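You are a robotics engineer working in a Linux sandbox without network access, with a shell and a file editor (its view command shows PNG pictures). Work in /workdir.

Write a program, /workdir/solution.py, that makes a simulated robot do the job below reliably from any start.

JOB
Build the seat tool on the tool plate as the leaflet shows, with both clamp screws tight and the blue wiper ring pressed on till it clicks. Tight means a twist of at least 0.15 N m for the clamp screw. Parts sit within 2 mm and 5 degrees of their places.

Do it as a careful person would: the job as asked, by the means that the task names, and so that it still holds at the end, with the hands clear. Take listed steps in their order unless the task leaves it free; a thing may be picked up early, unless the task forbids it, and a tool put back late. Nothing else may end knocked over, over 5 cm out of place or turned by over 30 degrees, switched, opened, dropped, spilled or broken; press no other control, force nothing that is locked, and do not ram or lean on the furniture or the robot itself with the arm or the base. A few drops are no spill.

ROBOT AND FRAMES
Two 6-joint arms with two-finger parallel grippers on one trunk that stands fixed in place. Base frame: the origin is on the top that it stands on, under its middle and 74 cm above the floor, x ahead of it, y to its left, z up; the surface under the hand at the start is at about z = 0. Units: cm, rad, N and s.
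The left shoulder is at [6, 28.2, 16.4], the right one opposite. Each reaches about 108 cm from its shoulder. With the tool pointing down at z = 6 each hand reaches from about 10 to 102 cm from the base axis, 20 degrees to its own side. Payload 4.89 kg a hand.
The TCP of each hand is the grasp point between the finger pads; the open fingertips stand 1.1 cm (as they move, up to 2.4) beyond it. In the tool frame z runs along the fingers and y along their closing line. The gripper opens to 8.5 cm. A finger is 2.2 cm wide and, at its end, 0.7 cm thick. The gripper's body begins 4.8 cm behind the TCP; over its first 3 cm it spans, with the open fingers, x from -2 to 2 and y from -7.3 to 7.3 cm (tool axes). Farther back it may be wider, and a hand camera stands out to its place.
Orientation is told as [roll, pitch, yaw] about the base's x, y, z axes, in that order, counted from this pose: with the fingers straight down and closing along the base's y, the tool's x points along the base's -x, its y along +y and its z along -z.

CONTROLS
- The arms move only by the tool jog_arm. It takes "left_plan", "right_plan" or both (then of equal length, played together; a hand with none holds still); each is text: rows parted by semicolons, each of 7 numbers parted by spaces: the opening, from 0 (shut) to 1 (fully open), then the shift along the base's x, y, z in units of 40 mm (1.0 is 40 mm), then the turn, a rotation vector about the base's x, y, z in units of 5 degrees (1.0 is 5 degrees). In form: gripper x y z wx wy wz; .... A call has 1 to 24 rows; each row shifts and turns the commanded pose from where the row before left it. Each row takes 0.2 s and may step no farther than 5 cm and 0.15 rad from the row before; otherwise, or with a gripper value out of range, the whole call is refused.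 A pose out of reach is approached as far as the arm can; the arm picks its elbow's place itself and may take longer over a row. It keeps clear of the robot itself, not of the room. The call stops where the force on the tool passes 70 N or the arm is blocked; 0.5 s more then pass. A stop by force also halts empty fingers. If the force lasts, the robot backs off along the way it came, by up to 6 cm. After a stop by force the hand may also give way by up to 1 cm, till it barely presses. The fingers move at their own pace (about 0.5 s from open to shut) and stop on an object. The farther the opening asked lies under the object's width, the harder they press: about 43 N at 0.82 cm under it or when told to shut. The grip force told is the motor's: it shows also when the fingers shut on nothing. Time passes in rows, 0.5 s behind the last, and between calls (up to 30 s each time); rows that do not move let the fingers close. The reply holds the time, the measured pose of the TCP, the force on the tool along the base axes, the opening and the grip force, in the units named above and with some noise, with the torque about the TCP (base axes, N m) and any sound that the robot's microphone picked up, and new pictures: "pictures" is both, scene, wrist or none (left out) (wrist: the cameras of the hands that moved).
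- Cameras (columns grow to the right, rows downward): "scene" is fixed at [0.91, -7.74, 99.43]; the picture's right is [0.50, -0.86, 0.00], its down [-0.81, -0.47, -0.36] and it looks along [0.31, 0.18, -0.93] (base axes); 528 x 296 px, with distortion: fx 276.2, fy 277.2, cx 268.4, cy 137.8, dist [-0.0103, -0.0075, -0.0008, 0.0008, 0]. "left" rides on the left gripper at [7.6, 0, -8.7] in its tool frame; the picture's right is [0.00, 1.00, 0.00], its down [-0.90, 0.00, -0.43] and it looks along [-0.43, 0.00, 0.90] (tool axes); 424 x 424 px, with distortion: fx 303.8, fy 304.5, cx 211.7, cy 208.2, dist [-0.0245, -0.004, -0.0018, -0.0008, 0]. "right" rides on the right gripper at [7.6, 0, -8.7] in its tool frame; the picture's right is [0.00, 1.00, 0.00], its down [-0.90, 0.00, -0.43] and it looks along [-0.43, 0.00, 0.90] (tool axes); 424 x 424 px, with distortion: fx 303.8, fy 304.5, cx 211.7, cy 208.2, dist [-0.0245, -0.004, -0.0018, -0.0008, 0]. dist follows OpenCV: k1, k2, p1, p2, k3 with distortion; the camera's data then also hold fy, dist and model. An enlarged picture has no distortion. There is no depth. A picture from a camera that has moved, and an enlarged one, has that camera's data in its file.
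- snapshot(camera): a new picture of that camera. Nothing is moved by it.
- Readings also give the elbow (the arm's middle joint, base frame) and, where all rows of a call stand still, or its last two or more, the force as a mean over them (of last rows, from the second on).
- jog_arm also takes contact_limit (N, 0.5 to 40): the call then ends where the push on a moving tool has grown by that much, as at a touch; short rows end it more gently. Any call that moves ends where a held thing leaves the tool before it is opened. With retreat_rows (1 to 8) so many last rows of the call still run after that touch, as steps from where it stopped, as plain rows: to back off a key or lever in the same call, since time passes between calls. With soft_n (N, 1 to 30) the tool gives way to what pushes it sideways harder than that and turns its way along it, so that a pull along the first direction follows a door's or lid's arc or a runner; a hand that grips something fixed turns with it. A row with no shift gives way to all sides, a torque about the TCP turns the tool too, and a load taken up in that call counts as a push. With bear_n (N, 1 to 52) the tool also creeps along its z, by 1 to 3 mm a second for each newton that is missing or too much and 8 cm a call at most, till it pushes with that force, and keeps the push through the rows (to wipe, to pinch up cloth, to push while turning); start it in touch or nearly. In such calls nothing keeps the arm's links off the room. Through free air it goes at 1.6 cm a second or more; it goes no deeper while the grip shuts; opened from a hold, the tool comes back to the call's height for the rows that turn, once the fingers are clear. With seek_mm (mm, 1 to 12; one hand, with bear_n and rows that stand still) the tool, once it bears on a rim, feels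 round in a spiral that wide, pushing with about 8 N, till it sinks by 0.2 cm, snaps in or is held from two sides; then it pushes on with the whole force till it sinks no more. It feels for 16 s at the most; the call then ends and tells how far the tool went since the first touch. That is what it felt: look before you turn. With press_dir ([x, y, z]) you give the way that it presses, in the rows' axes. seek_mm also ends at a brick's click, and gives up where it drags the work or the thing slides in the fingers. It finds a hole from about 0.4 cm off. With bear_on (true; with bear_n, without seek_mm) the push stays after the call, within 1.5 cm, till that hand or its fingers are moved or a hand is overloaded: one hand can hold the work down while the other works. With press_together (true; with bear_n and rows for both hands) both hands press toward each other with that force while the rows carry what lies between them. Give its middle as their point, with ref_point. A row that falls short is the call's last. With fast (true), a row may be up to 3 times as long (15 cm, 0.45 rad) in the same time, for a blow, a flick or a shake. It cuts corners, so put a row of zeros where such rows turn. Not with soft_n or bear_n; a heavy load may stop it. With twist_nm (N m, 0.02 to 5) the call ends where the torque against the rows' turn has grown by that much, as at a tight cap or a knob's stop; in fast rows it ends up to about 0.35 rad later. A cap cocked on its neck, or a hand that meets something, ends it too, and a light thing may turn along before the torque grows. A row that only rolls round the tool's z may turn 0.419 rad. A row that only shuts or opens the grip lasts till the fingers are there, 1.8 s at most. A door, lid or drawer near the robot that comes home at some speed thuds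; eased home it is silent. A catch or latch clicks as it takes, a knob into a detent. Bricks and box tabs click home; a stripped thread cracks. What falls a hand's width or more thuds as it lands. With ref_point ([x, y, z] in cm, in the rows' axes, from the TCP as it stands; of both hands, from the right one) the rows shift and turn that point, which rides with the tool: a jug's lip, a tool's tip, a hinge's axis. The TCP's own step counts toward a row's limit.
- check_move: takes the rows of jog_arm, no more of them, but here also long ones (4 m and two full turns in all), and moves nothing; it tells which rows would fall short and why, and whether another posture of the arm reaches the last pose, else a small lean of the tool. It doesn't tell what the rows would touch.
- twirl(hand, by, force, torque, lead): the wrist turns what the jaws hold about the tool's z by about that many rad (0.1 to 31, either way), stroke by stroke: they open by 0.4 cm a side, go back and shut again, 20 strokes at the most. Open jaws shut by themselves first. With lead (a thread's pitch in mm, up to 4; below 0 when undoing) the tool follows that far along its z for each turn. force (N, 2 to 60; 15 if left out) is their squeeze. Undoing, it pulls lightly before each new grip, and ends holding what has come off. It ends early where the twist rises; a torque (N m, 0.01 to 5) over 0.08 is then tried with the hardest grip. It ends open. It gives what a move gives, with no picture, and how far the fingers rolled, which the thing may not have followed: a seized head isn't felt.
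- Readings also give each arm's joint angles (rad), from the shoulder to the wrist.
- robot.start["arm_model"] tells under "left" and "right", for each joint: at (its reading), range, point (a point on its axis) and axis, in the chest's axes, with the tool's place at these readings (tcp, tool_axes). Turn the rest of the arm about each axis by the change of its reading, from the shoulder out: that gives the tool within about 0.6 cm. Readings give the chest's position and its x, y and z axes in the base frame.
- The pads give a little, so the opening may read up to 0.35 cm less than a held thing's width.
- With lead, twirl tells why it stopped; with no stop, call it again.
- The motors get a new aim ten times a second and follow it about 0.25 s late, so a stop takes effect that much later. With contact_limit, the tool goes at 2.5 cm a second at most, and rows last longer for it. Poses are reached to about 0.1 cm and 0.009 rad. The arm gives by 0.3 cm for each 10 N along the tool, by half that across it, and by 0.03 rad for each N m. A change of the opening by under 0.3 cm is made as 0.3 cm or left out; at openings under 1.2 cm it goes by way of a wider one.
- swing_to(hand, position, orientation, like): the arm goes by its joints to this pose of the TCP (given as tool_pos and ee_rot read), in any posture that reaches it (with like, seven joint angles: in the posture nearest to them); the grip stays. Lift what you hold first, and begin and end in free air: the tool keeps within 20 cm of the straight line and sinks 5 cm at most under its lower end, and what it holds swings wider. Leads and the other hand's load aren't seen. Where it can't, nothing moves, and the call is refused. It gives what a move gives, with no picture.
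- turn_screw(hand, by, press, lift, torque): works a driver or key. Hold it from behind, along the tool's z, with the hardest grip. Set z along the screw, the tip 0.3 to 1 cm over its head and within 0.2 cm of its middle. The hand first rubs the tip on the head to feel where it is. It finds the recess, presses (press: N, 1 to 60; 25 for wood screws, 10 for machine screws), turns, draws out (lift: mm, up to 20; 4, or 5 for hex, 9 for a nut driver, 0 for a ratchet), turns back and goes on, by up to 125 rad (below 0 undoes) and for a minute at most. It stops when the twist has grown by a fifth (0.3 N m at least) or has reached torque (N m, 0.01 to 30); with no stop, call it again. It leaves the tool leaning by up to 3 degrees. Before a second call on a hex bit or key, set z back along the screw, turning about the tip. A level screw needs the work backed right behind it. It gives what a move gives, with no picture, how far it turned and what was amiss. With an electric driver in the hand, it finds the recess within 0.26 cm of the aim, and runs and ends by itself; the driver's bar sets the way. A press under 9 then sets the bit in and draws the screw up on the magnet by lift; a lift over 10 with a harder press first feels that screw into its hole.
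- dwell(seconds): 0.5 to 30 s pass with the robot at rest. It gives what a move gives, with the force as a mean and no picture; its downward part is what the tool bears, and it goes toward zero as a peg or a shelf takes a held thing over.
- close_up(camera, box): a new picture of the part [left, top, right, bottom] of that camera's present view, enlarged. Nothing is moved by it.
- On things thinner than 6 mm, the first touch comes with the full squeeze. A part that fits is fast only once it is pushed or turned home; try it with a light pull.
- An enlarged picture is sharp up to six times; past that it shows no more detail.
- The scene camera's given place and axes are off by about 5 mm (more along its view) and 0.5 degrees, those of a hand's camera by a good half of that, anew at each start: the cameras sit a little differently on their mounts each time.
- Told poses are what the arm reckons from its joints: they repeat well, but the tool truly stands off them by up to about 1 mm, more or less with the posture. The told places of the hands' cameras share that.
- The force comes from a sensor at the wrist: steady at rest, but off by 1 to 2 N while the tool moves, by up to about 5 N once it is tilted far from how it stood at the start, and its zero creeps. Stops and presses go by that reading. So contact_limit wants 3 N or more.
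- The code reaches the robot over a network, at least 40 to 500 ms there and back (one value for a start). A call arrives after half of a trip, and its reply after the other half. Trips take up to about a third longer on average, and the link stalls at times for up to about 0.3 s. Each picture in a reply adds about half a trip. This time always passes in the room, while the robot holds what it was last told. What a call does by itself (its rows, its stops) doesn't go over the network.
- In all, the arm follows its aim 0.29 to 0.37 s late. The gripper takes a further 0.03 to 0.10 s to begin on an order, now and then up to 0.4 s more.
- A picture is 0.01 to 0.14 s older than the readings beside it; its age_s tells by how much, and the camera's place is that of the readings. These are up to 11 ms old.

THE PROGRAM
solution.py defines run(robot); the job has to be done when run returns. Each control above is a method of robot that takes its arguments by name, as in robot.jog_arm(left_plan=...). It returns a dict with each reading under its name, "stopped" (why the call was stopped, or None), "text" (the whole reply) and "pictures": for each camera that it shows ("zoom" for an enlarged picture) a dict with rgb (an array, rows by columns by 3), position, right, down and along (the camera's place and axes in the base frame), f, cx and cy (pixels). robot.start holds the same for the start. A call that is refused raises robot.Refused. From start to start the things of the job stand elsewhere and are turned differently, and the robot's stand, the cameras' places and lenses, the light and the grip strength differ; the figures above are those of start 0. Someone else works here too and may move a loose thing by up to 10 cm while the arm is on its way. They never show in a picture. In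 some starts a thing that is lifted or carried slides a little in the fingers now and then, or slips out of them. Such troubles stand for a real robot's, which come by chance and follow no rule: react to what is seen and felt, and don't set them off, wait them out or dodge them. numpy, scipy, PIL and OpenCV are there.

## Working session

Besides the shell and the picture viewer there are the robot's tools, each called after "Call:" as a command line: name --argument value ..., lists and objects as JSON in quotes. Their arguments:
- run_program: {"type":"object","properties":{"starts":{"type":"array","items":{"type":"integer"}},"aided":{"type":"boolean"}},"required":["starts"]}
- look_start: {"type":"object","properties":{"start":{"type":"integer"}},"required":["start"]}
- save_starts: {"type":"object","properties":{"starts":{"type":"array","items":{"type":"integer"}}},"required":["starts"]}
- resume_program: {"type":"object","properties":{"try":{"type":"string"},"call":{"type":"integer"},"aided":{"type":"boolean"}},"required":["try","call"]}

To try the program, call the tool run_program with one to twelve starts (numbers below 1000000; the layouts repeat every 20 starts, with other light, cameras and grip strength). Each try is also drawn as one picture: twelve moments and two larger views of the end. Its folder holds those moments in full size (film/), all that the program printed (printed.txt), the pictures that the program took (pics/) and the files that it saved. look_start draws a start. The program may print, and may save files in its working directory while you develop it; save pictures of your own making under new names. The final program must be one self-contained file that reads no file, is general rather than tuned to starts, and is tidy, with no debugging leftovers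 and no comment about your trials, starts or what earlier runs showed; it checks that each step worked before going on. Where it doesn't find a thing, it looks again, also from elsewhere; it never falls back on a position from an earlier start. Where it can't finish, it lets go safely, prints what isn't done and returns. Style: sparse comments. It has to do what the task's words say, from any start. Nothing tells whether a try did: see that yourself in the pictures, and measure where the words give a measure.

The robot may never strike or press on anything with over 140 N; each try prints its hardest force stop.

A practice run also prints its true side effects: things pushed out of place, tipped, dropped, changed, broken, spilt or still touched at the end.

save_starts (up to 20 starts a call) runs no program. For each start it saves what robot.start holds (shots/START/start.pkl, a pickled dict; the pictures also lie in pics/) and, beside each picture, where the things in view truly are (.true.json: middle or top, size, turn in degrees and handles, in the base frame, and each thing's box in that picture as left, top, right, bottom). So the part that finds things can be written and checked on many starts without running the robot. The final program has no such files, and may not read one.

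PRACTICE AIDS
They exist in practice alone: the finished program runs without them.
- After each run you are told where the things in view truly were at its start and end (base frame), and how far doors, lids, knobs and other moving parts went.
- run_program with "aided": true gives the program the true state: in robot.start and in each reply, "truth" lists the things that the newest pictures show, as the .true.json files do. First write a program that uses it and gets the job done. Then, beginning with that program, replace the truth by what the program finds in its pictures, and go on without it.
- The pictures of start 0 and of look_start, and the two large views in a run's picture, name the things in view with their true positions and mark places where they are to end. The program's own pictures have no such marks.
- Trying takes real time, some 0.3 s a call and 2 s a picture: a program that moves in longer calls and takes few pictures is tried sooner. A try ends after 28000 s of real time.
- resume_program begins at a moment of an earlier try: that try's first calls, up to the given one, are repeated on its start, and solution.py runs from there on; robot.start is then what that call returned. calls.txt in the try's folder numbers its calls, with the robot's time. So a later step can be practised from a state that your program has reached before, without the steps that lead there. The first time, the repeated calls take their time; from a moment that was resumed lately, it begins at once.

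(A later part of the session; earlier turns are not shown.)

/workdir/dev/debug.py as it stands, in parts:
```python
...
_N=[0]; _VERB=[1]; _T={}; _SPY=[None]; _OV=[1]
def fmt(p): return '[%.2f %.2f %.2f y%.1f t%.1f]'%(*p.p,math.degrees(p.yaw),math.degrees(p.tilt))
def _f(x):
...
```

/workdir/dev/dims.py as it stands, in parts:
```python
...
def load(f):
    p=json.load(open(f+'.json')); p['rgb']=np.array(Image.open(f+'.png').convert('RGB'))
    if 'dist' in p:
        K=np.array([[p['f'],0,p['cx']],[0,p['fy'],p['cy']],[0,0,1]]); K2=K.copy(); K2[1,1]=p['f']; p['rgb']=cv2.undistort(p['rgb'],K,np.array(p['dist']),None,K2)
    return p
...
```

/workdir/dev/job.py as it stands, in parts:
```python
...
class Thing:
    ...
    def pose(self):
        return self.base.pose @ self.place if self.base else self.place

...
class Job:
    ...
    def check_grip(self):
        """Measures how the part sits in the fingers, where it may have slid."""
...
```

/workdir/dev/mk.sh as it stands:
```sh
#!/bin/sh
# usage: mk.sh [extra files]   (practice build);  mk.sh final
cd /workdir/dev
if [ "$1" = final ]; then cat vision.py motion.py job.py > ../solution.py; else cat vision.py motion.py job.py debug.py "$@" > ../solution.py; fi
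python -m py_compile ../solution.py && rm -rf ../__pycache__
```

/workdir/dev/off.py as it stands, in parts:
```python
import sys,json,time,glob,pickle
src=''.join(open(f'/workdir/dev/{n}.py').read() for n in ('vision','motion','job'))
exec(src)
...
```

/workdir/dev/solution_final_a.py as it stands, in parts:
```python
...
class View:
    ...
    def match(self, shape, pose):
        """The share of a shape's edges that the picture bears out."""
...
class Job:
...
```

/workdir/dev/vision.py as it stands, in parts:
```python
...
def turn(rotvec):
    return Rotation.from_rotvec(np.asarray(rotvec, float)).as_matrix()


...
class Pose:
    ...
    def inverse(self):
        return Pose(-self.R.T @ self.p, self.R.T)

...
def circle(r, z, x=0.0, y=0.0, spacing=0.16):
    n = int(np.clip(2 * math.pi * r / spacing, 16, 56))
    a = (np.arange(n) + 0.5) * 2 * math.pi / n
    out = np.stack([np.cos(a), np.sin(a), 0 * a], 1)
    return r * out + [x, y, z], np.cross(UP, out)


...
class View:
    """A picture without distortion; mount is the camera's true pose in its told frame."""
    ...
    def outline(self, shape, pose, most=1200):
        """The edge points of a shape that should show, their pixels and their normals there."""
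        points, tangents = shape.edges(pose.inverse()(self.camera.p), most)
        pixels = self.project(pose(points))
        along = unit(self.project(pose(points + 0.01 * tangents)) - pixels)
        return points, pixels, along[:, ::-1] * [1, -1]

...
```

View /tmp/a113.png

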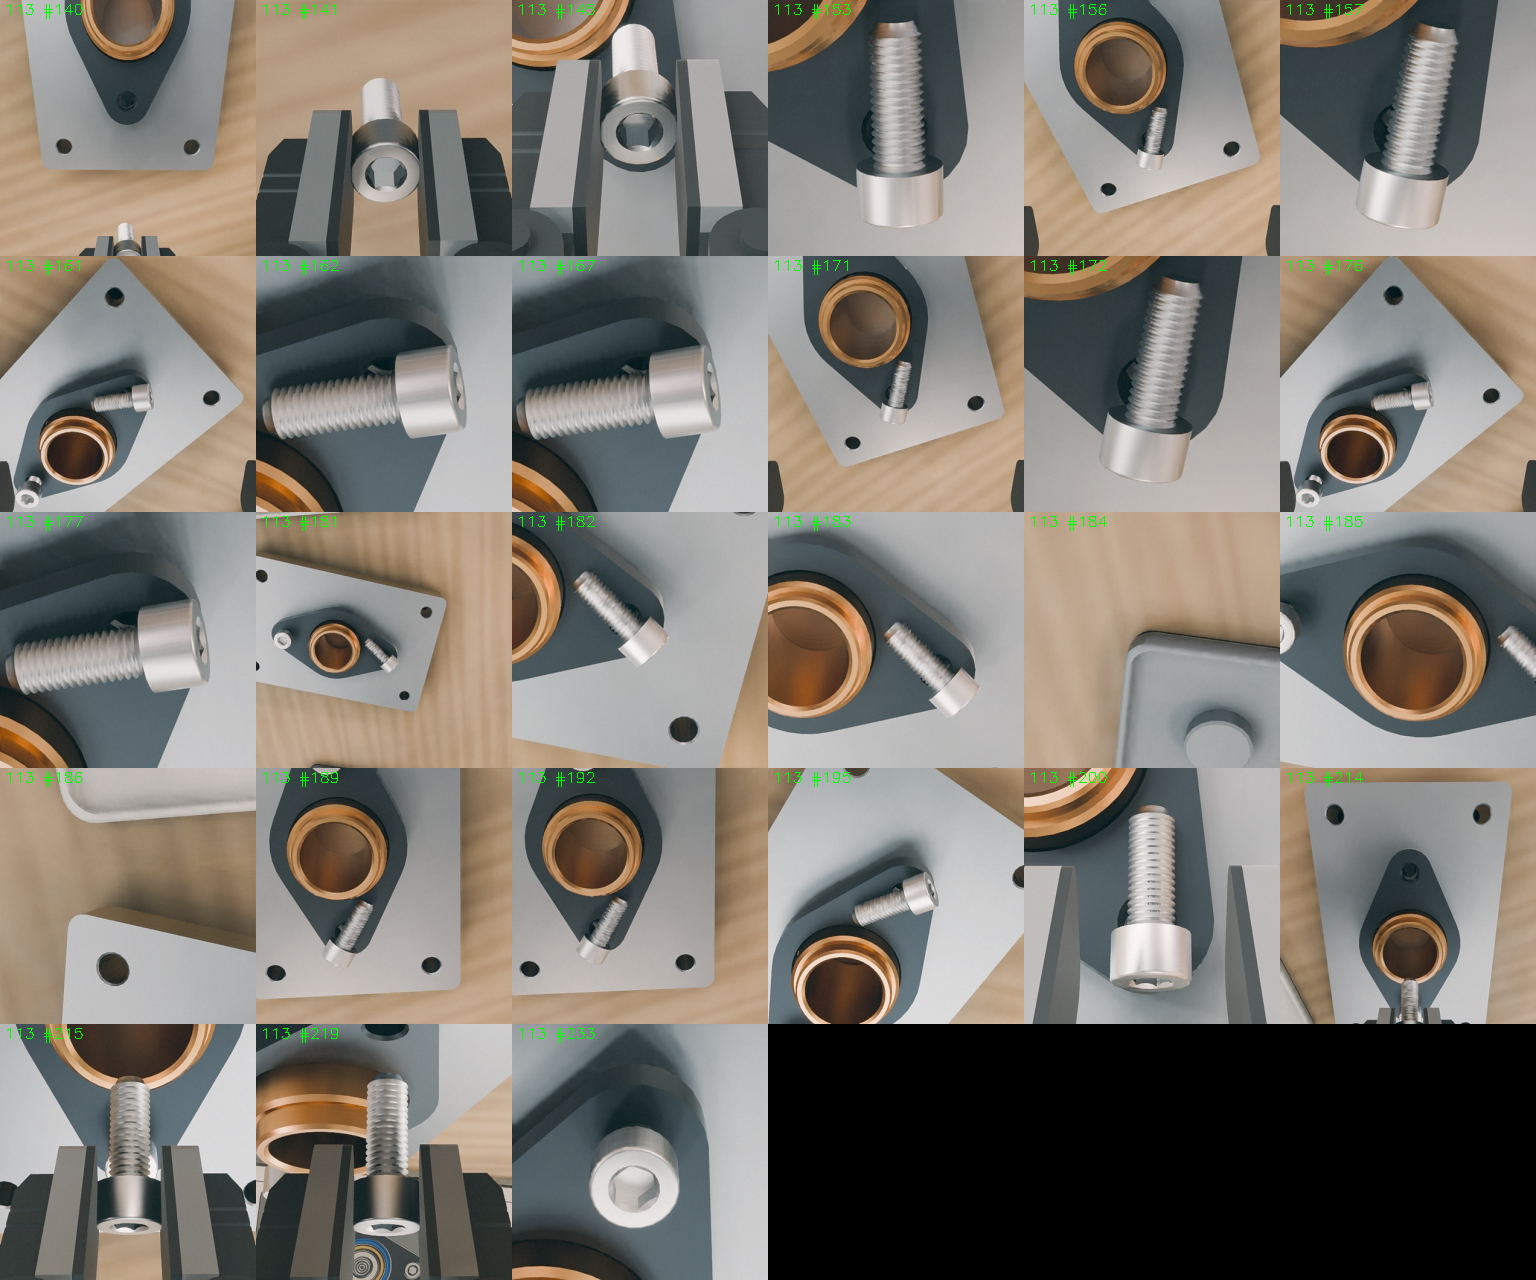

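View /tmp/a117.png

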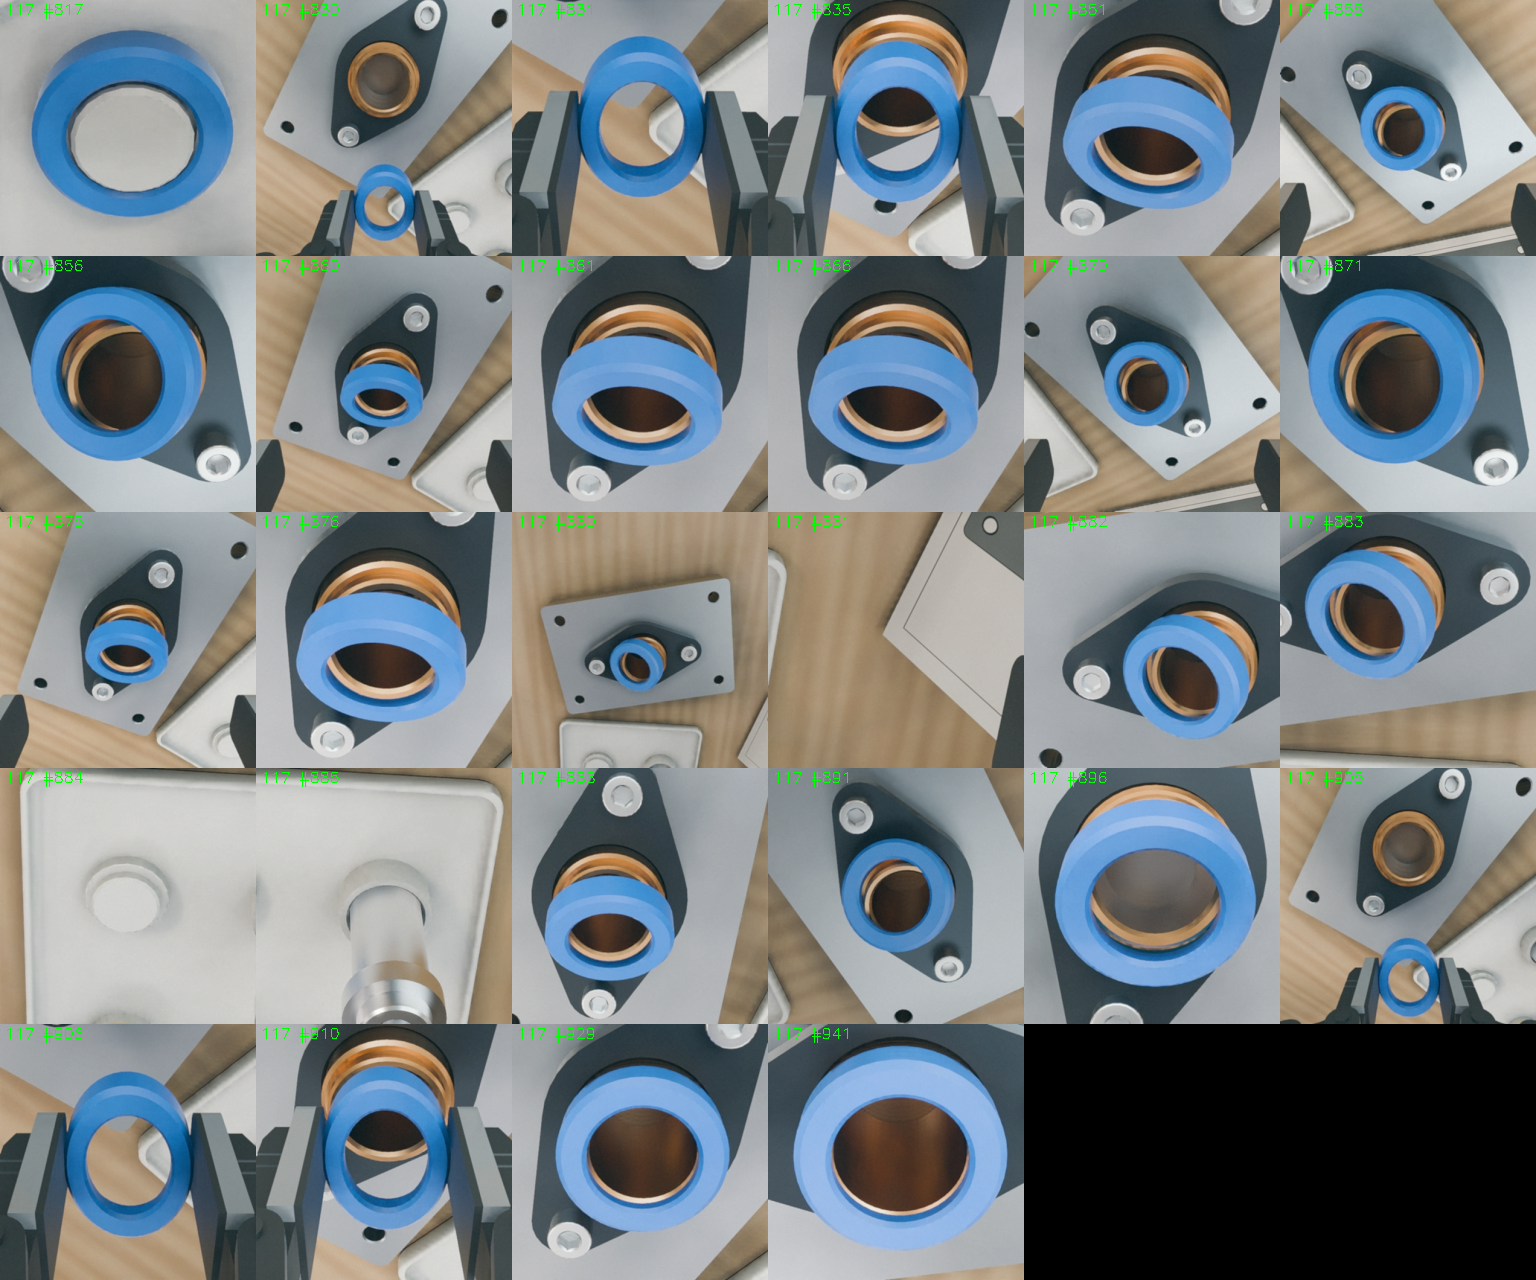

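View /tmp/a114.png

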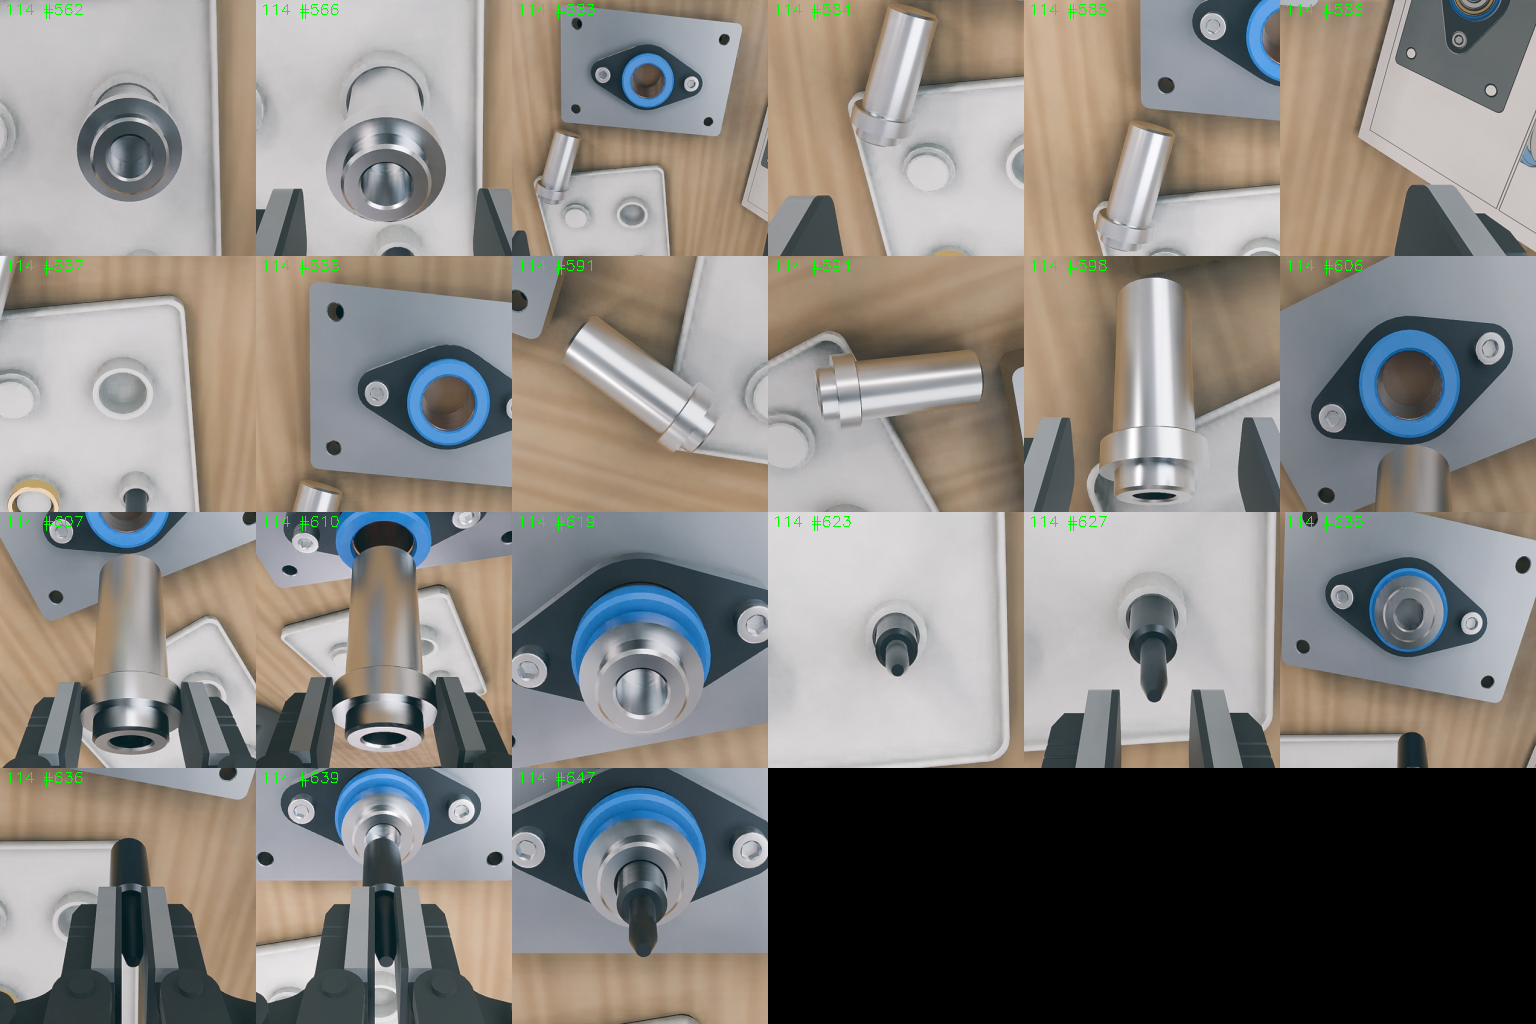

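```bash
cd /workdir
cat > solution.py <<'E'
import numpy as np
def run(robot):
    print(robot.start['text'][:1500] if 'text' in robot.start else '')
    for side in ('right','left'):
        r=robot.close_up(camera=side,box=[112,150,312,350])
        for t in r.get('truth',[]):
            if any(k in t['name'] for k in ('screw','clamp','plate','wiper','bush')): print(side,t['name'],t['centre'],t.get('yaw'),t.get('tilt'),t.get('foot_top_z'))
E
sed -n 138,152p runs/055_start113/calls.txt; sed -n 830,851p runs/055_start117/calls.txt
```

```text
138 172.3 s check_move
139 175.6 s jog_arm
140 175.7 s close_up
141 176.5 s close_up
142 177.2 s check_move
143 180.9 s jog_arm
144 182.6 s jog_arm
145 182.7 s close_up
146 183.9 s jog_arm
147 186.3 s jog_arm
148 187.6 s jog_arm
149 189.3 s jog_arm
150 189.4 s check_move
151 192.5 s jog_arm
152 194.4 s jog_arm
830 1182.8 s close_up
831 1183.0 s close_up
832 1183.6 s check_move
833 1185.0 s jog_arm
834 1186.4 s jog_arm
835 1186.5 s close_up
836 1187.9 s jog_arm
837 1189.1 s jog_arm
838 1190.8 s jog_arm
839 1192.0 s jog_arm
840 1193.0 s jog_arm
841 1194.2 s jog_arm
842 1195.5 s jog_arm
843 1196.7 s jog_arm
844 1198.1 s jog_arm
845 1199.2 s jog_arm
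846 1200.5 s jog_arm
847 1201.9 s jog_arm
848 1203.5 s jog_arm
849 1203.5 s check_move
850 1204.7 s jog_arm
851 1204.8 s close_up
```

Call:
resume_program --try "055_start113" --call 146 --aided true

```text
start 113: the program ran to its end; ended at 184 s after 2 calls; force stops 0; side effects: clamp screw is still touched; picture: runs/056_start113/film.png
truly, at the start (base frame, cm): tool plate middle [31.2, -4.0, 1.4], turned 164.0 degrees; bronze guide bush middle [33.4, 14.8, 3.0], turned -104.0 degrees; oval clamp middle [28.5, 24.3, 1.8], turned -104.0 degrees; seat mandrel middle [33.4, -19.0, 4.4], turned -90.0 degrees; pilot pin middle [33.4, -27.0, 3.6], turned -90.0 degrees; brass setting ring middle [26.6, -27.0, 1.6], turned -90.0 degrees; blue wiper ring middle [26.6, -19.0, 1.0], turned -90.0 degrees; seat tool leaflet middle [58.8, 6.8, 13.3], turned -99.0 degrees; yellow hex key middle [36.0, 24.1, 6.2], turned -104.0 degrees; mandrel tray middle [30.0, -23.0, 1.0], turned -90.0 degrees; bush tray middle [31.1, 20.7, 2.4], turned -104.0 degrees
truly, at the end (base frame, cm): tool plate middle [31.2, -4.0, 1.4], turned 163.0 degrees; bronze guide bush middle [31.2, -4.0, 3.3], turned -133.0 degrees; oval clamp middle [31.2, -4.0, 3.8], turned -17.0 degrees; seat mandrel middle [33.4, -19.0, 4.4], turned -90.0 degrees; brass setting ring middle [26.6, -27.0, 1.6], turned -90.0 degrees; clamp screw middle [34.9, -5.1, 4.2], turned -78.0 degrees; clamp screw middle [28.1, -3.5, 7.4], turned -55.0 degrees; blue wiper ring middle [26.6, -19.0, 1.0], turned -90.0 degrees; mandrel tray middle [30.0, -23.0, 1.0], turned -90.0 degrees; bush tray middle [31.1, 20.7, 2.4], turned -104.0 degrees; yellow hex key middle [36.0, 24.1, 6.2], turned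 -104.0 degrees; seat tool leaflet middle [58.8, 6.8, 13.3], turned -99.0 degrees
time: 183.9
left_tool_pos: [17.02, 16.98, 65.98]
left_ee_rot: [0.005, 0.204, -0.299]
left_wrist_force: [-0.1, -0.8, -0.4]
left_moment: [0.11, -0.02, -0.02]
left_finger_gap: 8.51
left_grasp_force: 0.1
left_joint angles: [0.588, -0.079, 0.0, 0.654, 0.379, 1.518, 0.284]
left_elbow: [2.8, 43.29, 58.8]
right_tool_pos: [26.95, -2.21, 10.02]
right_ee_rot: [0.007, 0.569, 2.262]
right_wrist_force: [0.3, -0.9, 1.4]
right_moment: [0.19, 0.1, 0.03]
right_finger_gap: 1.31
right_grasp_force: 32.6
right_joint angles: [1.058, 0.234, 0.0, 2.03, 2.032, 2.094, -1.141]
right_elbow: [10.21, -33.11, 57.69]
right joints allow a turn about the tool's z of: [4.189, -1.92]
chest position: [-0.01, 0.0, 16.42]
chest axes: [[1.0, 0.0, 0.0], [0.0, 1.0, 0.0], [0.0, 0.0, 1.0]]
right tool plate [31.2, -4.0, 1.4] 163.0 0 [0.0, 2.8]
right bronze guide bush [31.2, -4.0, 3.3] -133.0 0 [0.8, 5.8]
right oval clamp [31.2, -4.0, 3.8] -17.0 0 [3.3, 4.3]
right clamp screw [34.9, -5.1, 4.2] -78.0 0 [2.7, 5.7]
right clamp screw [28.1, -3.5, 7.4] -55.0 33 [5.8, 9.1]
right blue wiper ring [26.6, -19.0, 1.0] -90.0 0 [0.5, 1.5]
right bush tray [31.1, 20.7, 2.4] -104.0 0 [0.0, 4.7]
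left tool plate [31.2, -4.0, 1.4] 163.0 0 [0.0, 2.8]
left bronze guide bush [31.2, -4.0, 3.3] -133.0 0 [0.8, 5.8]
left oval clamp [31.2, -4.0, 3.8] -17.0 0 [3.3, 4.3]
left clamp screw [34.9, -5.1, 4.2] -78.0 0 [2.7, 5.7]
left blue wiper ring [26.6, -19.0, 1.0] -90.0 0 [0.5, 1.5]
left bush tray [31.1, 20.7, 2.4] -104.0 0 [0.0, 4.7]
```

Call:
resume_program --try "055_start113" --call 147 --aided true

```text
start 113: the program ran to its end; ended at 187 s after 2 calls; force stops 0; side effects: clamp screw is still touched; picture: runs/057_start113/film.png
truly, at the start (base frame, cm): tool plate middle [31.2, -4.0, 1.4], turned 164.0 degrees; bronze guide bush middle [33.4, 14.8, 3.0], turned -104.0 degrees; oval clamp middle [28.5, 24.3, 1.8], turned -104.0 degrees; seat mandrel middle [33.4, -19.0, 4.4], turned -90.0 degrees; pilot pin middle [33.4, -27.0, 3.6], turned -90.0 degrees; brass setting ring middle [26.6, -27.0, 1.6], turned -90.0 degrees; blue wiper ring middle [26.6, -19.0, 1.0], turned -90.0 degrees; seat tool leaflet middle [58.8, 6.8, 13.3], turned -99.0 degrees; yellow hex key middle [36.0, 24.1, 6.2], turned -104.0 degrees; mandrel tray middle [30.0, -23.0, 1.0], turned -90.0 degrees; bush tray middle [31.1, 20.7, 2.4], turned -104.0 degrees
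truly, at the end (base frame, cm): tool plate middle [31.2, -4.0, 1.4], turned 163.0 degrees; bronze guide bush middle [31.2, -4.0, 3.3], turned -133.0 degrees; oval clamp middle [31.2, -4.0, 3.8], turned -17.0 degrees; seat mandrel middle [33.4, -19.0, 4.4], turned -90.0 degrees; brass setting ring middle [26.6, -27.0, 1.6], turned -90.0 degrees; clamp screw middle [34.9, -5.1, 4.2], turned -78.0 degrees; clamp screw middle [28.1, -3.5, 5.7], turned -57.0 degrees; blue wiper ring middle [26.6, -19.0, 1.0], turned -90.0 degrees; mandrel tray middle [30.0, -23.0, 1.0], turned -90.0 degrees; bush tray middle [31.1, 20.7, 2.4], turned -104.0 degrees; yellow hex key middle [36.0, 24.1, 6.2], turned -104.0 degrees; seat tool leaflet middle [58.8, 6.8, 13.3], turned -99.0 degrees
time: 186.3
left_tool_pos: [17.02, 16.99, 65.98]
left_ee_rot: [0.005, 0.204, -0.299]
left_wrist_force: [0.0, -0.8, -0.5]
left_moment: [0.1, 0.01, -0.02]
left_finger_gap: 8.51
left_grasp_force: 0.1
left_joint angles: [0.588, -0.079, 0.0, 0.654, 0.379, 1.518, 0.284]
left_elbow: [2.8, 43.29, 58.8]
right_tool_pos: [26.93, -2.13, 8.25]
right_ee_rot: [0.007, 0.569, 2.262]
right_wrist_force: [0.6, -0.9, 0.8]
right_moment: [0.16, 0.12, 0.0]
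right_finger_gap: 1.31
right_grasp_force: 32.6
right_joint angles: [1.058, 0.265, 0.0, 2.046, 2.079, 2.094, -1.14]
right_elbow: [10.91, -31.91, 57.39]
right joints allow a turn about the tool's z of: [4.189, -1.92]
chest position: [-0.01, 0.0, 16.42]
chest axes: [[1.0, 0.0, 0.0], [0.0, 1.0, 0.0], [0.0, 0.0, 1.0]]
stopped in row 9 (right hand): the force on the tool changed by as much as was asked; the commanded pose now lies on the row's line, as far along as the tool got
right tool plate [31.2, -4.0, 1.4] 163.0 0 [0.0, 2.8]
right bronze guide bush [31.2, -4.0, 3.3] -133.0 0 [0.8, 5.8]
right oval clamp [31.2, -4.0, 3.8] -17.0 0 [3.3, 4.3]
right clamp screw [34.9, -5.1, 4.2] -78.0 0 [2.7, 5.7]
right clamp screw [28.1, -3.5, 5.7] -57.0 38 [4.1, 7.4]
right blue wiper ring [26.6, -19.0, 1.0] -90.0 0 [0.5, 1.5]
right bush tray [31.1, 20.7, 2.4] -104.0 0 [0.0, 4.7]
left tool plate [31.2, -4.0, 1.4] 163.0 0 [0.0, 2.8]
left bronze guide bush [31.2, -4.0, 3.3] -133.0 0 [0.8, 5.8]
left oval clamp [31.2, -4.0, 3.8] -17.0 0 [3.3, 4.3]
left clamp screw [34.9, -5.1, 4.2] -78.0 0 [2.7, 5.7]
left clamp screw [28.1, -3.5, 5.7] -57.0 38 [4.1, 7.4]
left blue wiper ring [26.6, -19.0, 1.0] -90.0 0 [0.5, 1.5]
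left bush tray [31.1, 20.7, 2.4] -104.0 0 [0.0, 4.7]
```

```bash
cd /workdir; cat > dev/g1.py <<'E'

_fin=Job.__init__
def _init(self,robot):
    _fin(self,robot); self.steps=self.steps[:5]
Job.__init__=_init
E
dev/mk.sh g1.py
```

```text
(no output)
```

Call:
run_program --starts '[113]' --aided true

```text
start 113: the program ran to its end; ended at 195 s after 161 calls; force stops 0; side effects: none; picture: runs/058_start113/film.png
truly, at the start (base frame, cm): tool plate middle [31.2, -4.0, 1.4], turned 164.0 degrees; bronze guide bush middle [33.4, 14.8, 3.0], turned -104.0 degrees; oval clamp middle [28.5, 24.3, 1.8], turned -104.0 degrees; seat mandrel middle [33.4, -19.0, 4.4], turned -90.0 degrees; pilot pin middle [33.4, -27.0, 3.6], turned -90.0 degrees; brass setting ring middle [26.6, -27.0, 1.6], turned -90.0 degrees; blue wiper ring middle [26.6, -19.0, 1.0], turned -90.0 degrees; seat tool leaflet middle [58.8, 6.8, 13.3], turned -99.0 degrees; yellow hex key middle [36.0, 24.1, 6.2], turned -104.0 degrees; mandrel tray middle [30.0, -23.0, 1.0], turned -90.0 degrees; bush tray middle [31.1, 20.7, 2.4], turned -104.0 degrees
truly, at the end (base frame, cm): tool plate middle [31.2, -4.0, 1.4], turned 163.0 degrees; bronze guide bush middle [31.2, -3.9, 3.3], turned -133.0 degrees; oval clamp middle [31.2, -3.9, 3.8], turned -17.0 degrees; seat mandrel middle [33.4, -19.0, 4.4], turned -90.0 degrees; brass setting ring middle [26.6, -27.0, 1.6], turned -90.0 degrees; clamp screw middle [34.9, -5.1, 4.2], turned -77.0 degrees; clamp screw middle [27.5, -2.9, 4.2], turned -21.0 degrees; blue wiper ring middle [26.6, -19.0, 1.0], turned -90.0 degrees; yellow hex key middle [36.0, 24.1, 6.2], turned -104.0 degrees; mandrel tray middle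 [30.0, -23.0, 1.0], turned -90.0 degrees; bush tray middle [31.1, 20.7, 2.4], turned -104.0 degrees; seat tool leaflet middle [58.8, 6.8, 13.3], turned -99.0 degrees
The seat tool is built.
END #161 t195 cpu 17
```

```bash
cd /workdir; grep -E 'mount|check_grip|grip |install' runs/058_start113/log.txt | cut -c1-170; echo; python - <<'E'
import glob,re,collections,numpy as np
# first-fit (firm) match of check_grip by part over all logged runs
res=collections.defaultdict(list)
for f in sorted(glob.glob('runs/0[2-5]*/log.txt')):
    part=None; cur=[]
    for l in open(f):
        m=re.match(r'#\d+ t\d+ (install|take|insert|lay_wiper) (.*)',l)
        if m: part=m.group(2).strip().replace('first ','').replace('second ','')
        m=re.match(r'\s+ov\d+ check_grip m (\S+) (\[.*?\])(.*)',l)
        if m: cur.append((float(m.group(1)),m.group(2),m.group(3).strip()))
        if l.startswith('    grip'):
            res[part].append((f,cur,l.strip())); cur=[]
for p,v in res.items():
    a=np.array([c[0][0] for _,c,_ in v if c]); print(p,len(a),np.percentile(a,[0,2,10,50,90]).round(2),'third attempts',sum(len(c)>2 for _,c,_ in v))
print()
for p,v in res.items():
    for f,c,g in v:
        if len(c)>2: print(p,f[5:-8],[x[0] for x in c],c[0][2],'|',g[:80])
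E
```

```text
    ov1 learn_mount m 0.88 [31.44 -3.81 -0.14 y-16.5 t0.4] true-est [-0.23 -0.19  0.14] tilt 0
    ov2 learn_mount m 0.88 [31.44 -3.81 -0.14 y-16.5 t0.3] true-est [-0.23 -0.19  0.14] tilt 0
    ov3 learn_mount m 0.42 [31.26 -4.06 0.54 y-16.6 t0.2] true-est [-0.05  0.06 -0.54] tilt 0
    ov4 learn_mount m 0.91 [31.50 -4.16 -0.12 y-16.6 t0.3] true-est [-0.29  0.16  0.12] tilt 0
    ov5 learn_mount m 0.91 [31.50 -4.16 -0.12 y-16.6 t0.3] true-est [-0.29  0.16  0.12] tilt 0
    ov6 learn_mount m 0.91 [31.50 -4.16 -0.12 y-16.6 t0.3] true-est [-0.29  0.16  0.12] tilt 0
    ov7 learn_mount m 0.87 [31.42 -4.17 -0.15 y-16.4 t0.2] true-est [-0.21  0.17  0.15] tilt 0
    ov8 learn_mount m 0.87 [31.42 -4.17 -0.15 y-16.4 t0.2] true-est [-0.21  0.17  0.15] tilt 0
    ov9 learn_mount m 0.43 [31.26 -4.21 0.34 y-16.3 t0.1] true-est [-0.07  0.21 -0.34] tilt 0
    ov10 learn_mount m 0.91 [31.14 -4.31 -0.16 y-16.6 t0.4] true-est [0.06 0.3  0.16] tilt 0
    ov11 learn_mount m 0.91 [31.14 -4.31 -0.15 y-16.6 t0.4] true-est [0.06 0.3  0.15] tilt 0
    ov12 learn_mount m 0.51 [30.92 -4.30 0.28 y-16.4 t0.6] true-est [ 0.27  0.3  -0.28] tilt 0
    mount [ 0.14  0.08 -0.1 ] [4.89 5.41 2.42] [31.17 -3.98 -0.04 y-16.6 t0.0] 0.02
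#25 t33 install guide bush
    ov17 check_grip m 0.86 [31.70 2.01 5.28 y84.5 t0.3] true-est [ 0.01 -0.01  0.02] tilt 0
    ov18 check_grip m 0.86 [31.71 2.01 5.28 y84.5 t0.3] true-est [ 0.01 -0.01  0.02] tilt 0
    grip [-0.00 0.04 -4.96 y0.0 t0.2] [-0.17  0.05] 3.96
    ov19 check_grip m 0.83 [31.18 -3.96 4.03 y84.6 t0.4] true-est [ 0.04 -0.03  0.07] tilt 0
    ov20 check_grip m 0.83 [31.18 -3.96 4.03 y84.6 t0.4] true-est [ 0.04 -0.03  0.07] tilt 0
    grip [-0.03 0.01 -4.98 y0.0 t0.3] [-0.15  0.2 ] 3.96
#57 t74 install oval clamp
    ov25 check_grip m 0.78 [25.43 -2.26 8.32 y-16.3 t2.1] true-est [0.07 0.04 0.08] tilt 4
    ov26 check_grip m 0.78 [25.43 -2.26 8.32 y-16.3 t2.1] true-est [0.07 0.04 0.08] tilt 4
    grip [0.02 0.04 -1.93 y-179.8 t1.9] [ 0.42 -1.86] 5.72
    ov27 check_grip m 0.81 [31.17 -3.98 7.07 y-16.8 t0.8] true-est [0.03 0.07 0.03] tilt 2
    ov28 check_grip m 0.81 [31.16 -3.98 7.06 y-16.8 t0.8] true-est [0.04 0.07 0.04] tilt 2
    grip [-0.02 0.06 -1.94 y-179.8 t2.8] [ 0.5  -2.72] 5.72
#88 t112 install first clamp screw
    ov33 check_grip m 0.73 [29.03 -3.36 6.80 y163.3 t0.1] true-est [0.07 0.06 0.  ] tilt 0
    ov34 check_grip m 0.79 [28.91 -3.32 6.71 y163.3 t1.3] true-est [0.16 0.02 0.09] tilt 0
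    grip [0.05 0.02 -4.63 y0.0 t0.3] [ 0.3  -0.01] 1.31
    ov35 check_grip m 0.70 [34.92 -5.06 5.58 y163.3 t0.2] true-est [-0.02  0.06  0.02] tilt 0
    ov36 check_grip m 0.74 [34.80 -5.03 5.49 y163.3 t1.4] true-est [0.07 0.02 0.11] tilt 0
    grip [0.04 0.00 -4.63 y0.0 t0.3] [ 0.34 -0.06] 1.31
#124 t153 install second clamp screw
    ov41 check_grip m 0.67 [21.68 -1.13 6.72 y163.1 t0.4] true-est [ 0.02  0.02 -0.02] tilt 0
    ov42 check_grip m 0.71 [21.54 -1.08 6.55 y163.1 t0.7] true-est [ 0.15 -0.02  0.15] tilt 0
    grip [-0.05 -0.01 -4.71 y0.0 t0.2] [ 0.23 -0.07] 1.31
    ov43 check_grip m 0.64 [27.45 -2.87 5.64 y163.6 t0.8] true-est [0.06 0.09 0.06] tilt 1
    ov44 check_grip m 0.64 [27.28 -2.83 5.43 y163.6 t0.9] true-est [0.21 0.05 0.27] tilt 1
    grip [-0.08 0.01 -4.72 y-0.0 t0.6] [0.36 0.47] 1.31

guide bush 152 [0.14 0.42 0.78 0.83 0.87] third attempts 1
oval clamp 148 [0.19 0.45 0.68 0.76 0.81] third attempts 0
clamp screw 279 [0.21 0.4  0.61 0.7  0.75] third attempts 7
wiper ring 80 [0.24 0.42 0.47 0.8  0.85] third attempts 0
seat mandrel 76 [0.18 0.52 0.68 0.74 0.77] third attempts 1
pilot pin 74 [0.38 0.59 0.64 0.72 0.79] third attempts 0
setting ring 74 [0.71 0.72 0.74 0.78 0.81] third attempts 0

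guide bush 032_start1 [0.24, 0.31, 0.8] true-est [ 0.01  0.08 -0.05] tilt 36 | grip [-1.92 0.01 -5.08 y0.2 t35.4] [33.15 -0.43] 3.91
clamp screw 028_start1 [0.39, 0.41, 0.47] true-est [ 0.01  0.03 -0.16] tilt 8 | grip [-0.10 -0.08 -4.63 y0.0 t0.3] [-0.06  0.32] 1.31
clamp screw 032_start4 [0.37, 0.45, 0.36] true-est [-0.11  0.3  -0.11] tilt 4 | grip [-0.86 0.17 -3.77 y0.2 t38.8] [35.87 -0.55] 1.16
clamp screw 032_start4 [0.38, 0.39, 0.39] true-est [ 0.32 -0.42 -0.64] tilt 39 | grip [-0.72 0.22 -3.77 y0.3 t38.8] [35.91 -0.57] 1.12
clamp screw 032_start4 [0.38, 0.43, 0.48] true-est [-0.03  0.02 -0.85] tilt 0 | grip [-0.00 0.22 -4.63 y0.2 t51.5] [44.84 -0.59] 1.12
clamp screw 032_start4 [0.43, 0.47, 0.48] true-est [ 0.02 -0.06 -0.06] tilt 42 | grip [-1.37 -0.00 -4.37 y0.0 t37.0] [34.48 -0.06] 1.16
clamp screw 032_start4 [0.29, 0.43, 0.41] true-est [-0.17  0.4  -0.14] tilt 20 | grip [-0.55 0.12 -5.39 y0.2 t35.3] [33.14 -0.37] 1.16
clamp screw 032_start8 [0.41, 0.42, 0.58] true-est [-0.07 -0.06 -0.26] tilt 42 | grip [-2.25 -0.01 -2.03 y-0.0 t65.2] [5.203e+01 3.000e-02] 1.12
seat mandrel 032_start7 [0.18, 0.32, 0.68] true-est [ 0.44 -0.19 -0.43] tilt 26 | grip [-2.71 -0.03 -8.16 y-0.0 t26.5] [2.554e+01 1.000e-02] 3.49
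```

```bash
cd /workdir; cat runs/055_start113/pics/166_zoom.json; echo; cat > /tmp/r113.py <<'E'
import sys,json,pickle,glob
src=''.join(open('/workdir/dev/'+f).read() for f in ('vision.py','motion.py','job.py'))
exec(src)
from PIL import Image
def pic(f):
    d=json.load(open(f.replace('.png','.json'))); d['rgb']=np.array(Image.open(f).convert('RGB')); return d
start=pickle.load(open(sorted(glob.glob('/workdir/runs/058_start113/st/*.pkl'))[0],'rb'))['start']
class R:
    Refused=ValueError
R.start=start
job=Job(R); arm=job.right; arm.mount=Pose([.14,.08,-.1],turn(np.array([4.89,5.41,2.42])/1000))
def fmt(p): return '[%.2f %.2f %.2f y%.1f t%.1f]'%(*p.p,math.degrees(p.yaw),math.degrees(p.tilt))
ims=[]
_bf=fits
def fits(views,shape,guesses,spread,*more):
    r=_bf(views,shape,guesses,spread,*more); view=views[0]; m,pose=r[0]
    print('   ',round(m,2),fmt(arm.pose.inverse()@pose))
    I=view.rgb.copy(); I[view.free==0]=I[view.free==0]*.7
    for u in view.outline(shape,pose)[1]: cv2.circle(I,tuple(int(v) for v in np.round(u*16)),12,(255,0,255),-1,cv2.LINE_AA,4)
    ims.append(I); return r
arm.load=job.screws[1]; arm.grip=Pose([-.05,-.01,-4.71])
for n in (166,170):
    p=pic(f'/workdir/runs/055_start113/pics/{n}_zoom.png')
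    hand=View(p,Pose()).told@arm.rig.inverse(); print(n,fmt(hand))
    arm.reply=dict(right_tool_pos=hand.p,right_ee_rot=Rotation.from_matrix(hand.R).as_euler('xyz'),right_finger_gap=1.31)
    R.close_up=staticmethod(lambda **k: dict(pictures=dict(zoom=p)))
    job.check_grip(); print('  grip',fmt(arm.grip))
while len(ims)%3: ims.append(0*ims[0])
cv2.imwrite('/tmp/o.png',np.vstack([np.hstack(ims[i:i+3]) for i in range(0,len(ims),3)])[...,::-1])
E
python /tmp/r113.py
```

```text
{"position": [29.07, -3.32, 20.04], "right": [-0.2812, -0.9596, -0.0004], "down": [-0.8645, 0.2531, 0.4343], "along": [-0.4166, 0.1224, -0.9007], "f": 1188.0, "cx": 230.3, "cy": 63.5, "age_s": 0.028}
166 [21.68 -1.16 11.42 y163.7 t0.3]
    0.44 [0.01 -0.10 -4.71 y-0.0 t0.5]
    0.52 [0.04 -0.10 -4.80 y-0.0 t0.8]
  grip [0.04 -0.10 -4.80 y-0.0 t0.8]
170 [26.91 -2.28 11.56 y129.3 t31.8]
    0.69 [0.04 -0.10 -4.79 y0.0 t1.5]
    0.73 [-0.02 -0.10 -4.66 y-0.0 t1.6]
  grip [0.04 -0.10 -4.79 y0.0 t1.5]
```

View /tmp/o.png

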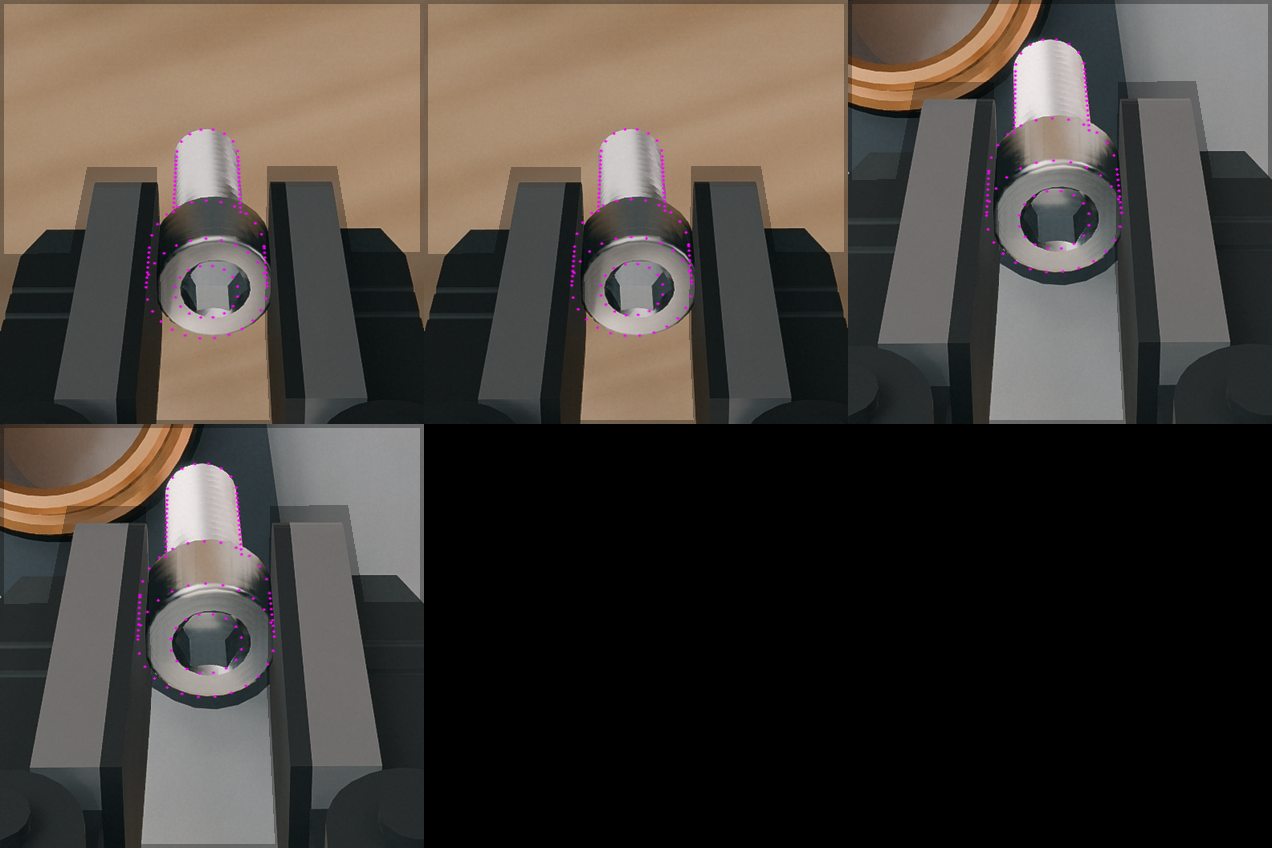

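```bash
cd /workdir; python - <<'E'
import cv2,numpy as np,glob
fs=[f'runs/058_start113/ov/{n:03d}.png' for n in (33,34,35,41,42,43)]
ims=[cv2.imread(f) for f in fs]
cv2.imwrite('/tmp/o2.png',np.vstack([np.hstack(ims[:3]),np.hstack(ims[3:])]))
E
grep -n -A8 'install second' runs/058_start113/log.txt | cut -c1-200; grep -n -A22 'take second' runs/058_start113/log.txt | cut -c1-200
```

```text
102:#124 t153 install second clamp screw
103-#124 t153 take second clamp screw
104-        T#128 clamp screw [25.2 16.8  2. ] turn -104.00 tilt 0
105-    ov38 find m 0.70 [25.18 16.82 0.50 y-103.7 t0.0] true-est [ 0.02 -0.02  0.  ] tilt 0
106-    grasp [0.00 0.00 0.00 y80.2 t0.0]
107-    ov39 take m 0.60 [25.19 16.81 0.49 y-103.7 t0.0] true-est [ 0.01 -0.01  0.01] tilt 0
108-        T#140 clamp screw [25.2 16.8  4.5] turn -104.00 tilt 1
109-#140 t173 insert second clamp screw
110-    seat_yaw -> 3.14
103:#124 t153 take second clamp screw
104-        T#128 clamp screw [25.2 16.8  2. ] turn -104.00 tilt 0
105-    ov38 find m 0.70 [25.18 16.82 0.50 y-103.7 t0.0] true-est [ 0.02 -0.02  0.  ] tilt 0
106-    grasp [0.00 0.00 0.00 y80.2 t0.0]
107-    ov39 take m 0.60 [25.19 16.81 0.49 y-103.7 t0.0] true-est [ 0.01 -0.01  0.01] tilt 0
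108-        T#140 clamp screw [25.2 16.8  4.5] turn -104.00 tilt 1
109-#140 t173 insert second clamp screw
110-    seat_yaw -> 3.14
111-        T#143 clamp screw [21.7 -1.1  8.2] turn -21.00 tilt 0
112-    ov40 check_plate m 0.81 [31.13 -3.99 -0.04 y-16.7 t0.0] 
113-    ov41 check_grip m 0.67 [21.68 -1.13 6.72 y163.1 t0.4] true-est [ 0.02  0.02 -0.02] tilt 0
114-    ov42 check_grip m 0.71 [21.54 -1.08 6.55 y163.1 t0.7] true-est [ 0.15 -0.02  0.15] tilt 0
115-    grip [-0.05 -0.01 -4.71 y0.0 t0.2] [ 0.23 -0.07] 1.31
116-    seat_yaw -> 3.14
117-        T#147 clamp screw [27.5 -2.9  8.3] turn -20.00 tilt 1
118-        T#148 clamp screw [27.5 -2.8  7.2] turn -20.00 tilt 1
119-    ov43 check_grip m 0.64 [27.45 -2.87 5.64 y163.6 t0.8] true-est [0.06 0.09 0.06] tilt 1
120-    ov44 check_grip m 0.64 [27.28 -2.83 5.43 y163.6 t0.9] true-est [0.21 0.05 0.27] tilt 1
121-    grip [-0.08 0.01 -4.72 y-0.0 t0.6] [0.36 0.47] 1.31
122-        T#150 clamp screw [27.5 -2.9  6.1] turn -21.00 tilt 0
123-        T#155 clamp screw [27.5 -2.9  4.2] turn -21.00 tilt 0
124-      #155 t189 contact_limit=6 [27.42, -2.83, 7.41] F [0.0, -1.0, 0.3] Mz 0.0 gap 1.31 32.6 stopped in row 9 (right hand): touch 
125-    ov45 seated m 0.75 [27.43 -2.93 2.74 y-16.7 t0.4] true-est [ 0.08  0.03 -0.04] tilt 0
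```

View /tmp/o2.png

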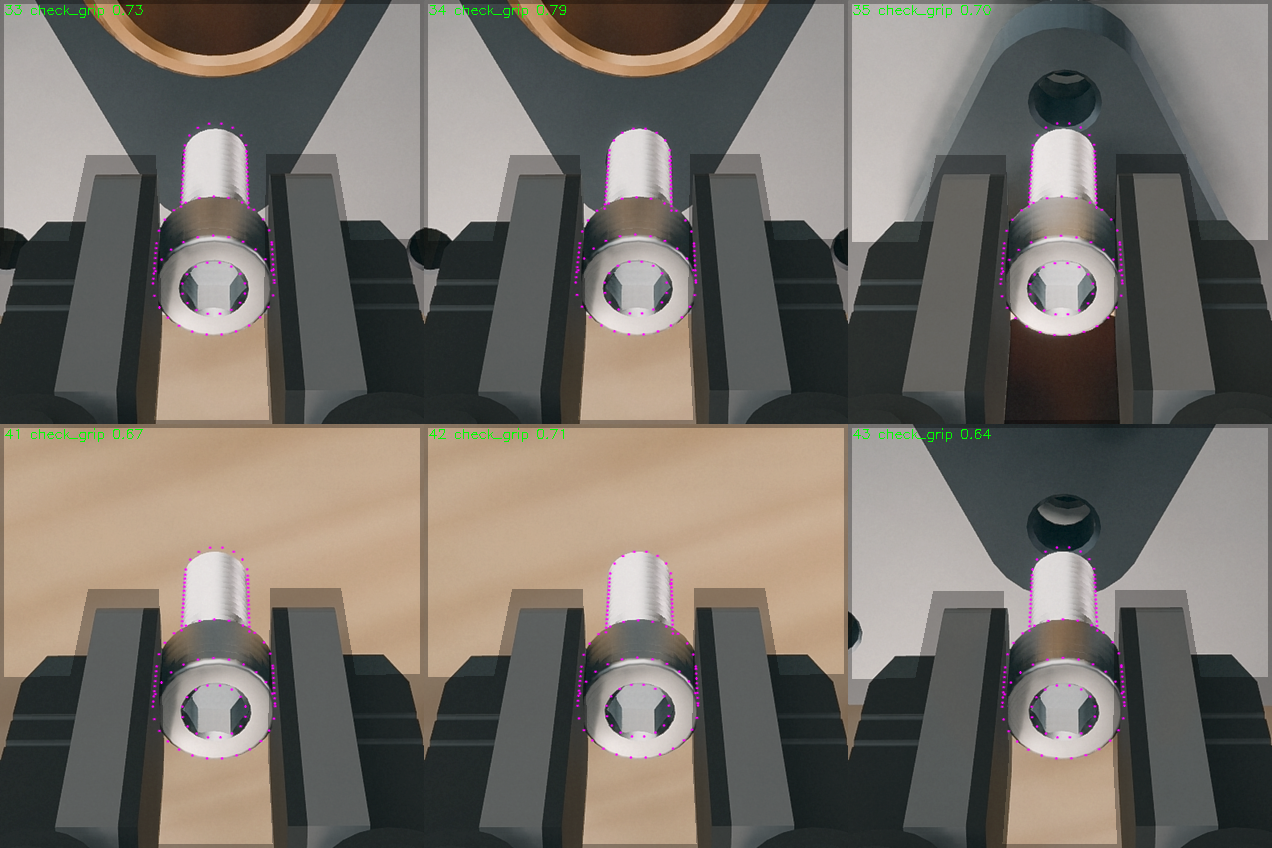

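```bash
cd /workdir; cat > solution.py <<'E'
import numpy as np
def run(robot):
    print(' | '.join(l for l in robot.start['text'].split('\n') if l.startswith(('left_tool','left_ee','left_wrist','left_fin','left_grasp','stopped','heard'))))
    r=robot.close_up(camera='left',box=[112,150,312,350])
    for t in r.get('truth',[]):
        if any(k in t['name'] for k in ('wiper','bush')): print(t['name'],t['centre'],t.get('yaw'),t.get('tilt'),t.get('foot_top_z'))
E
```

```text
(no output)
```

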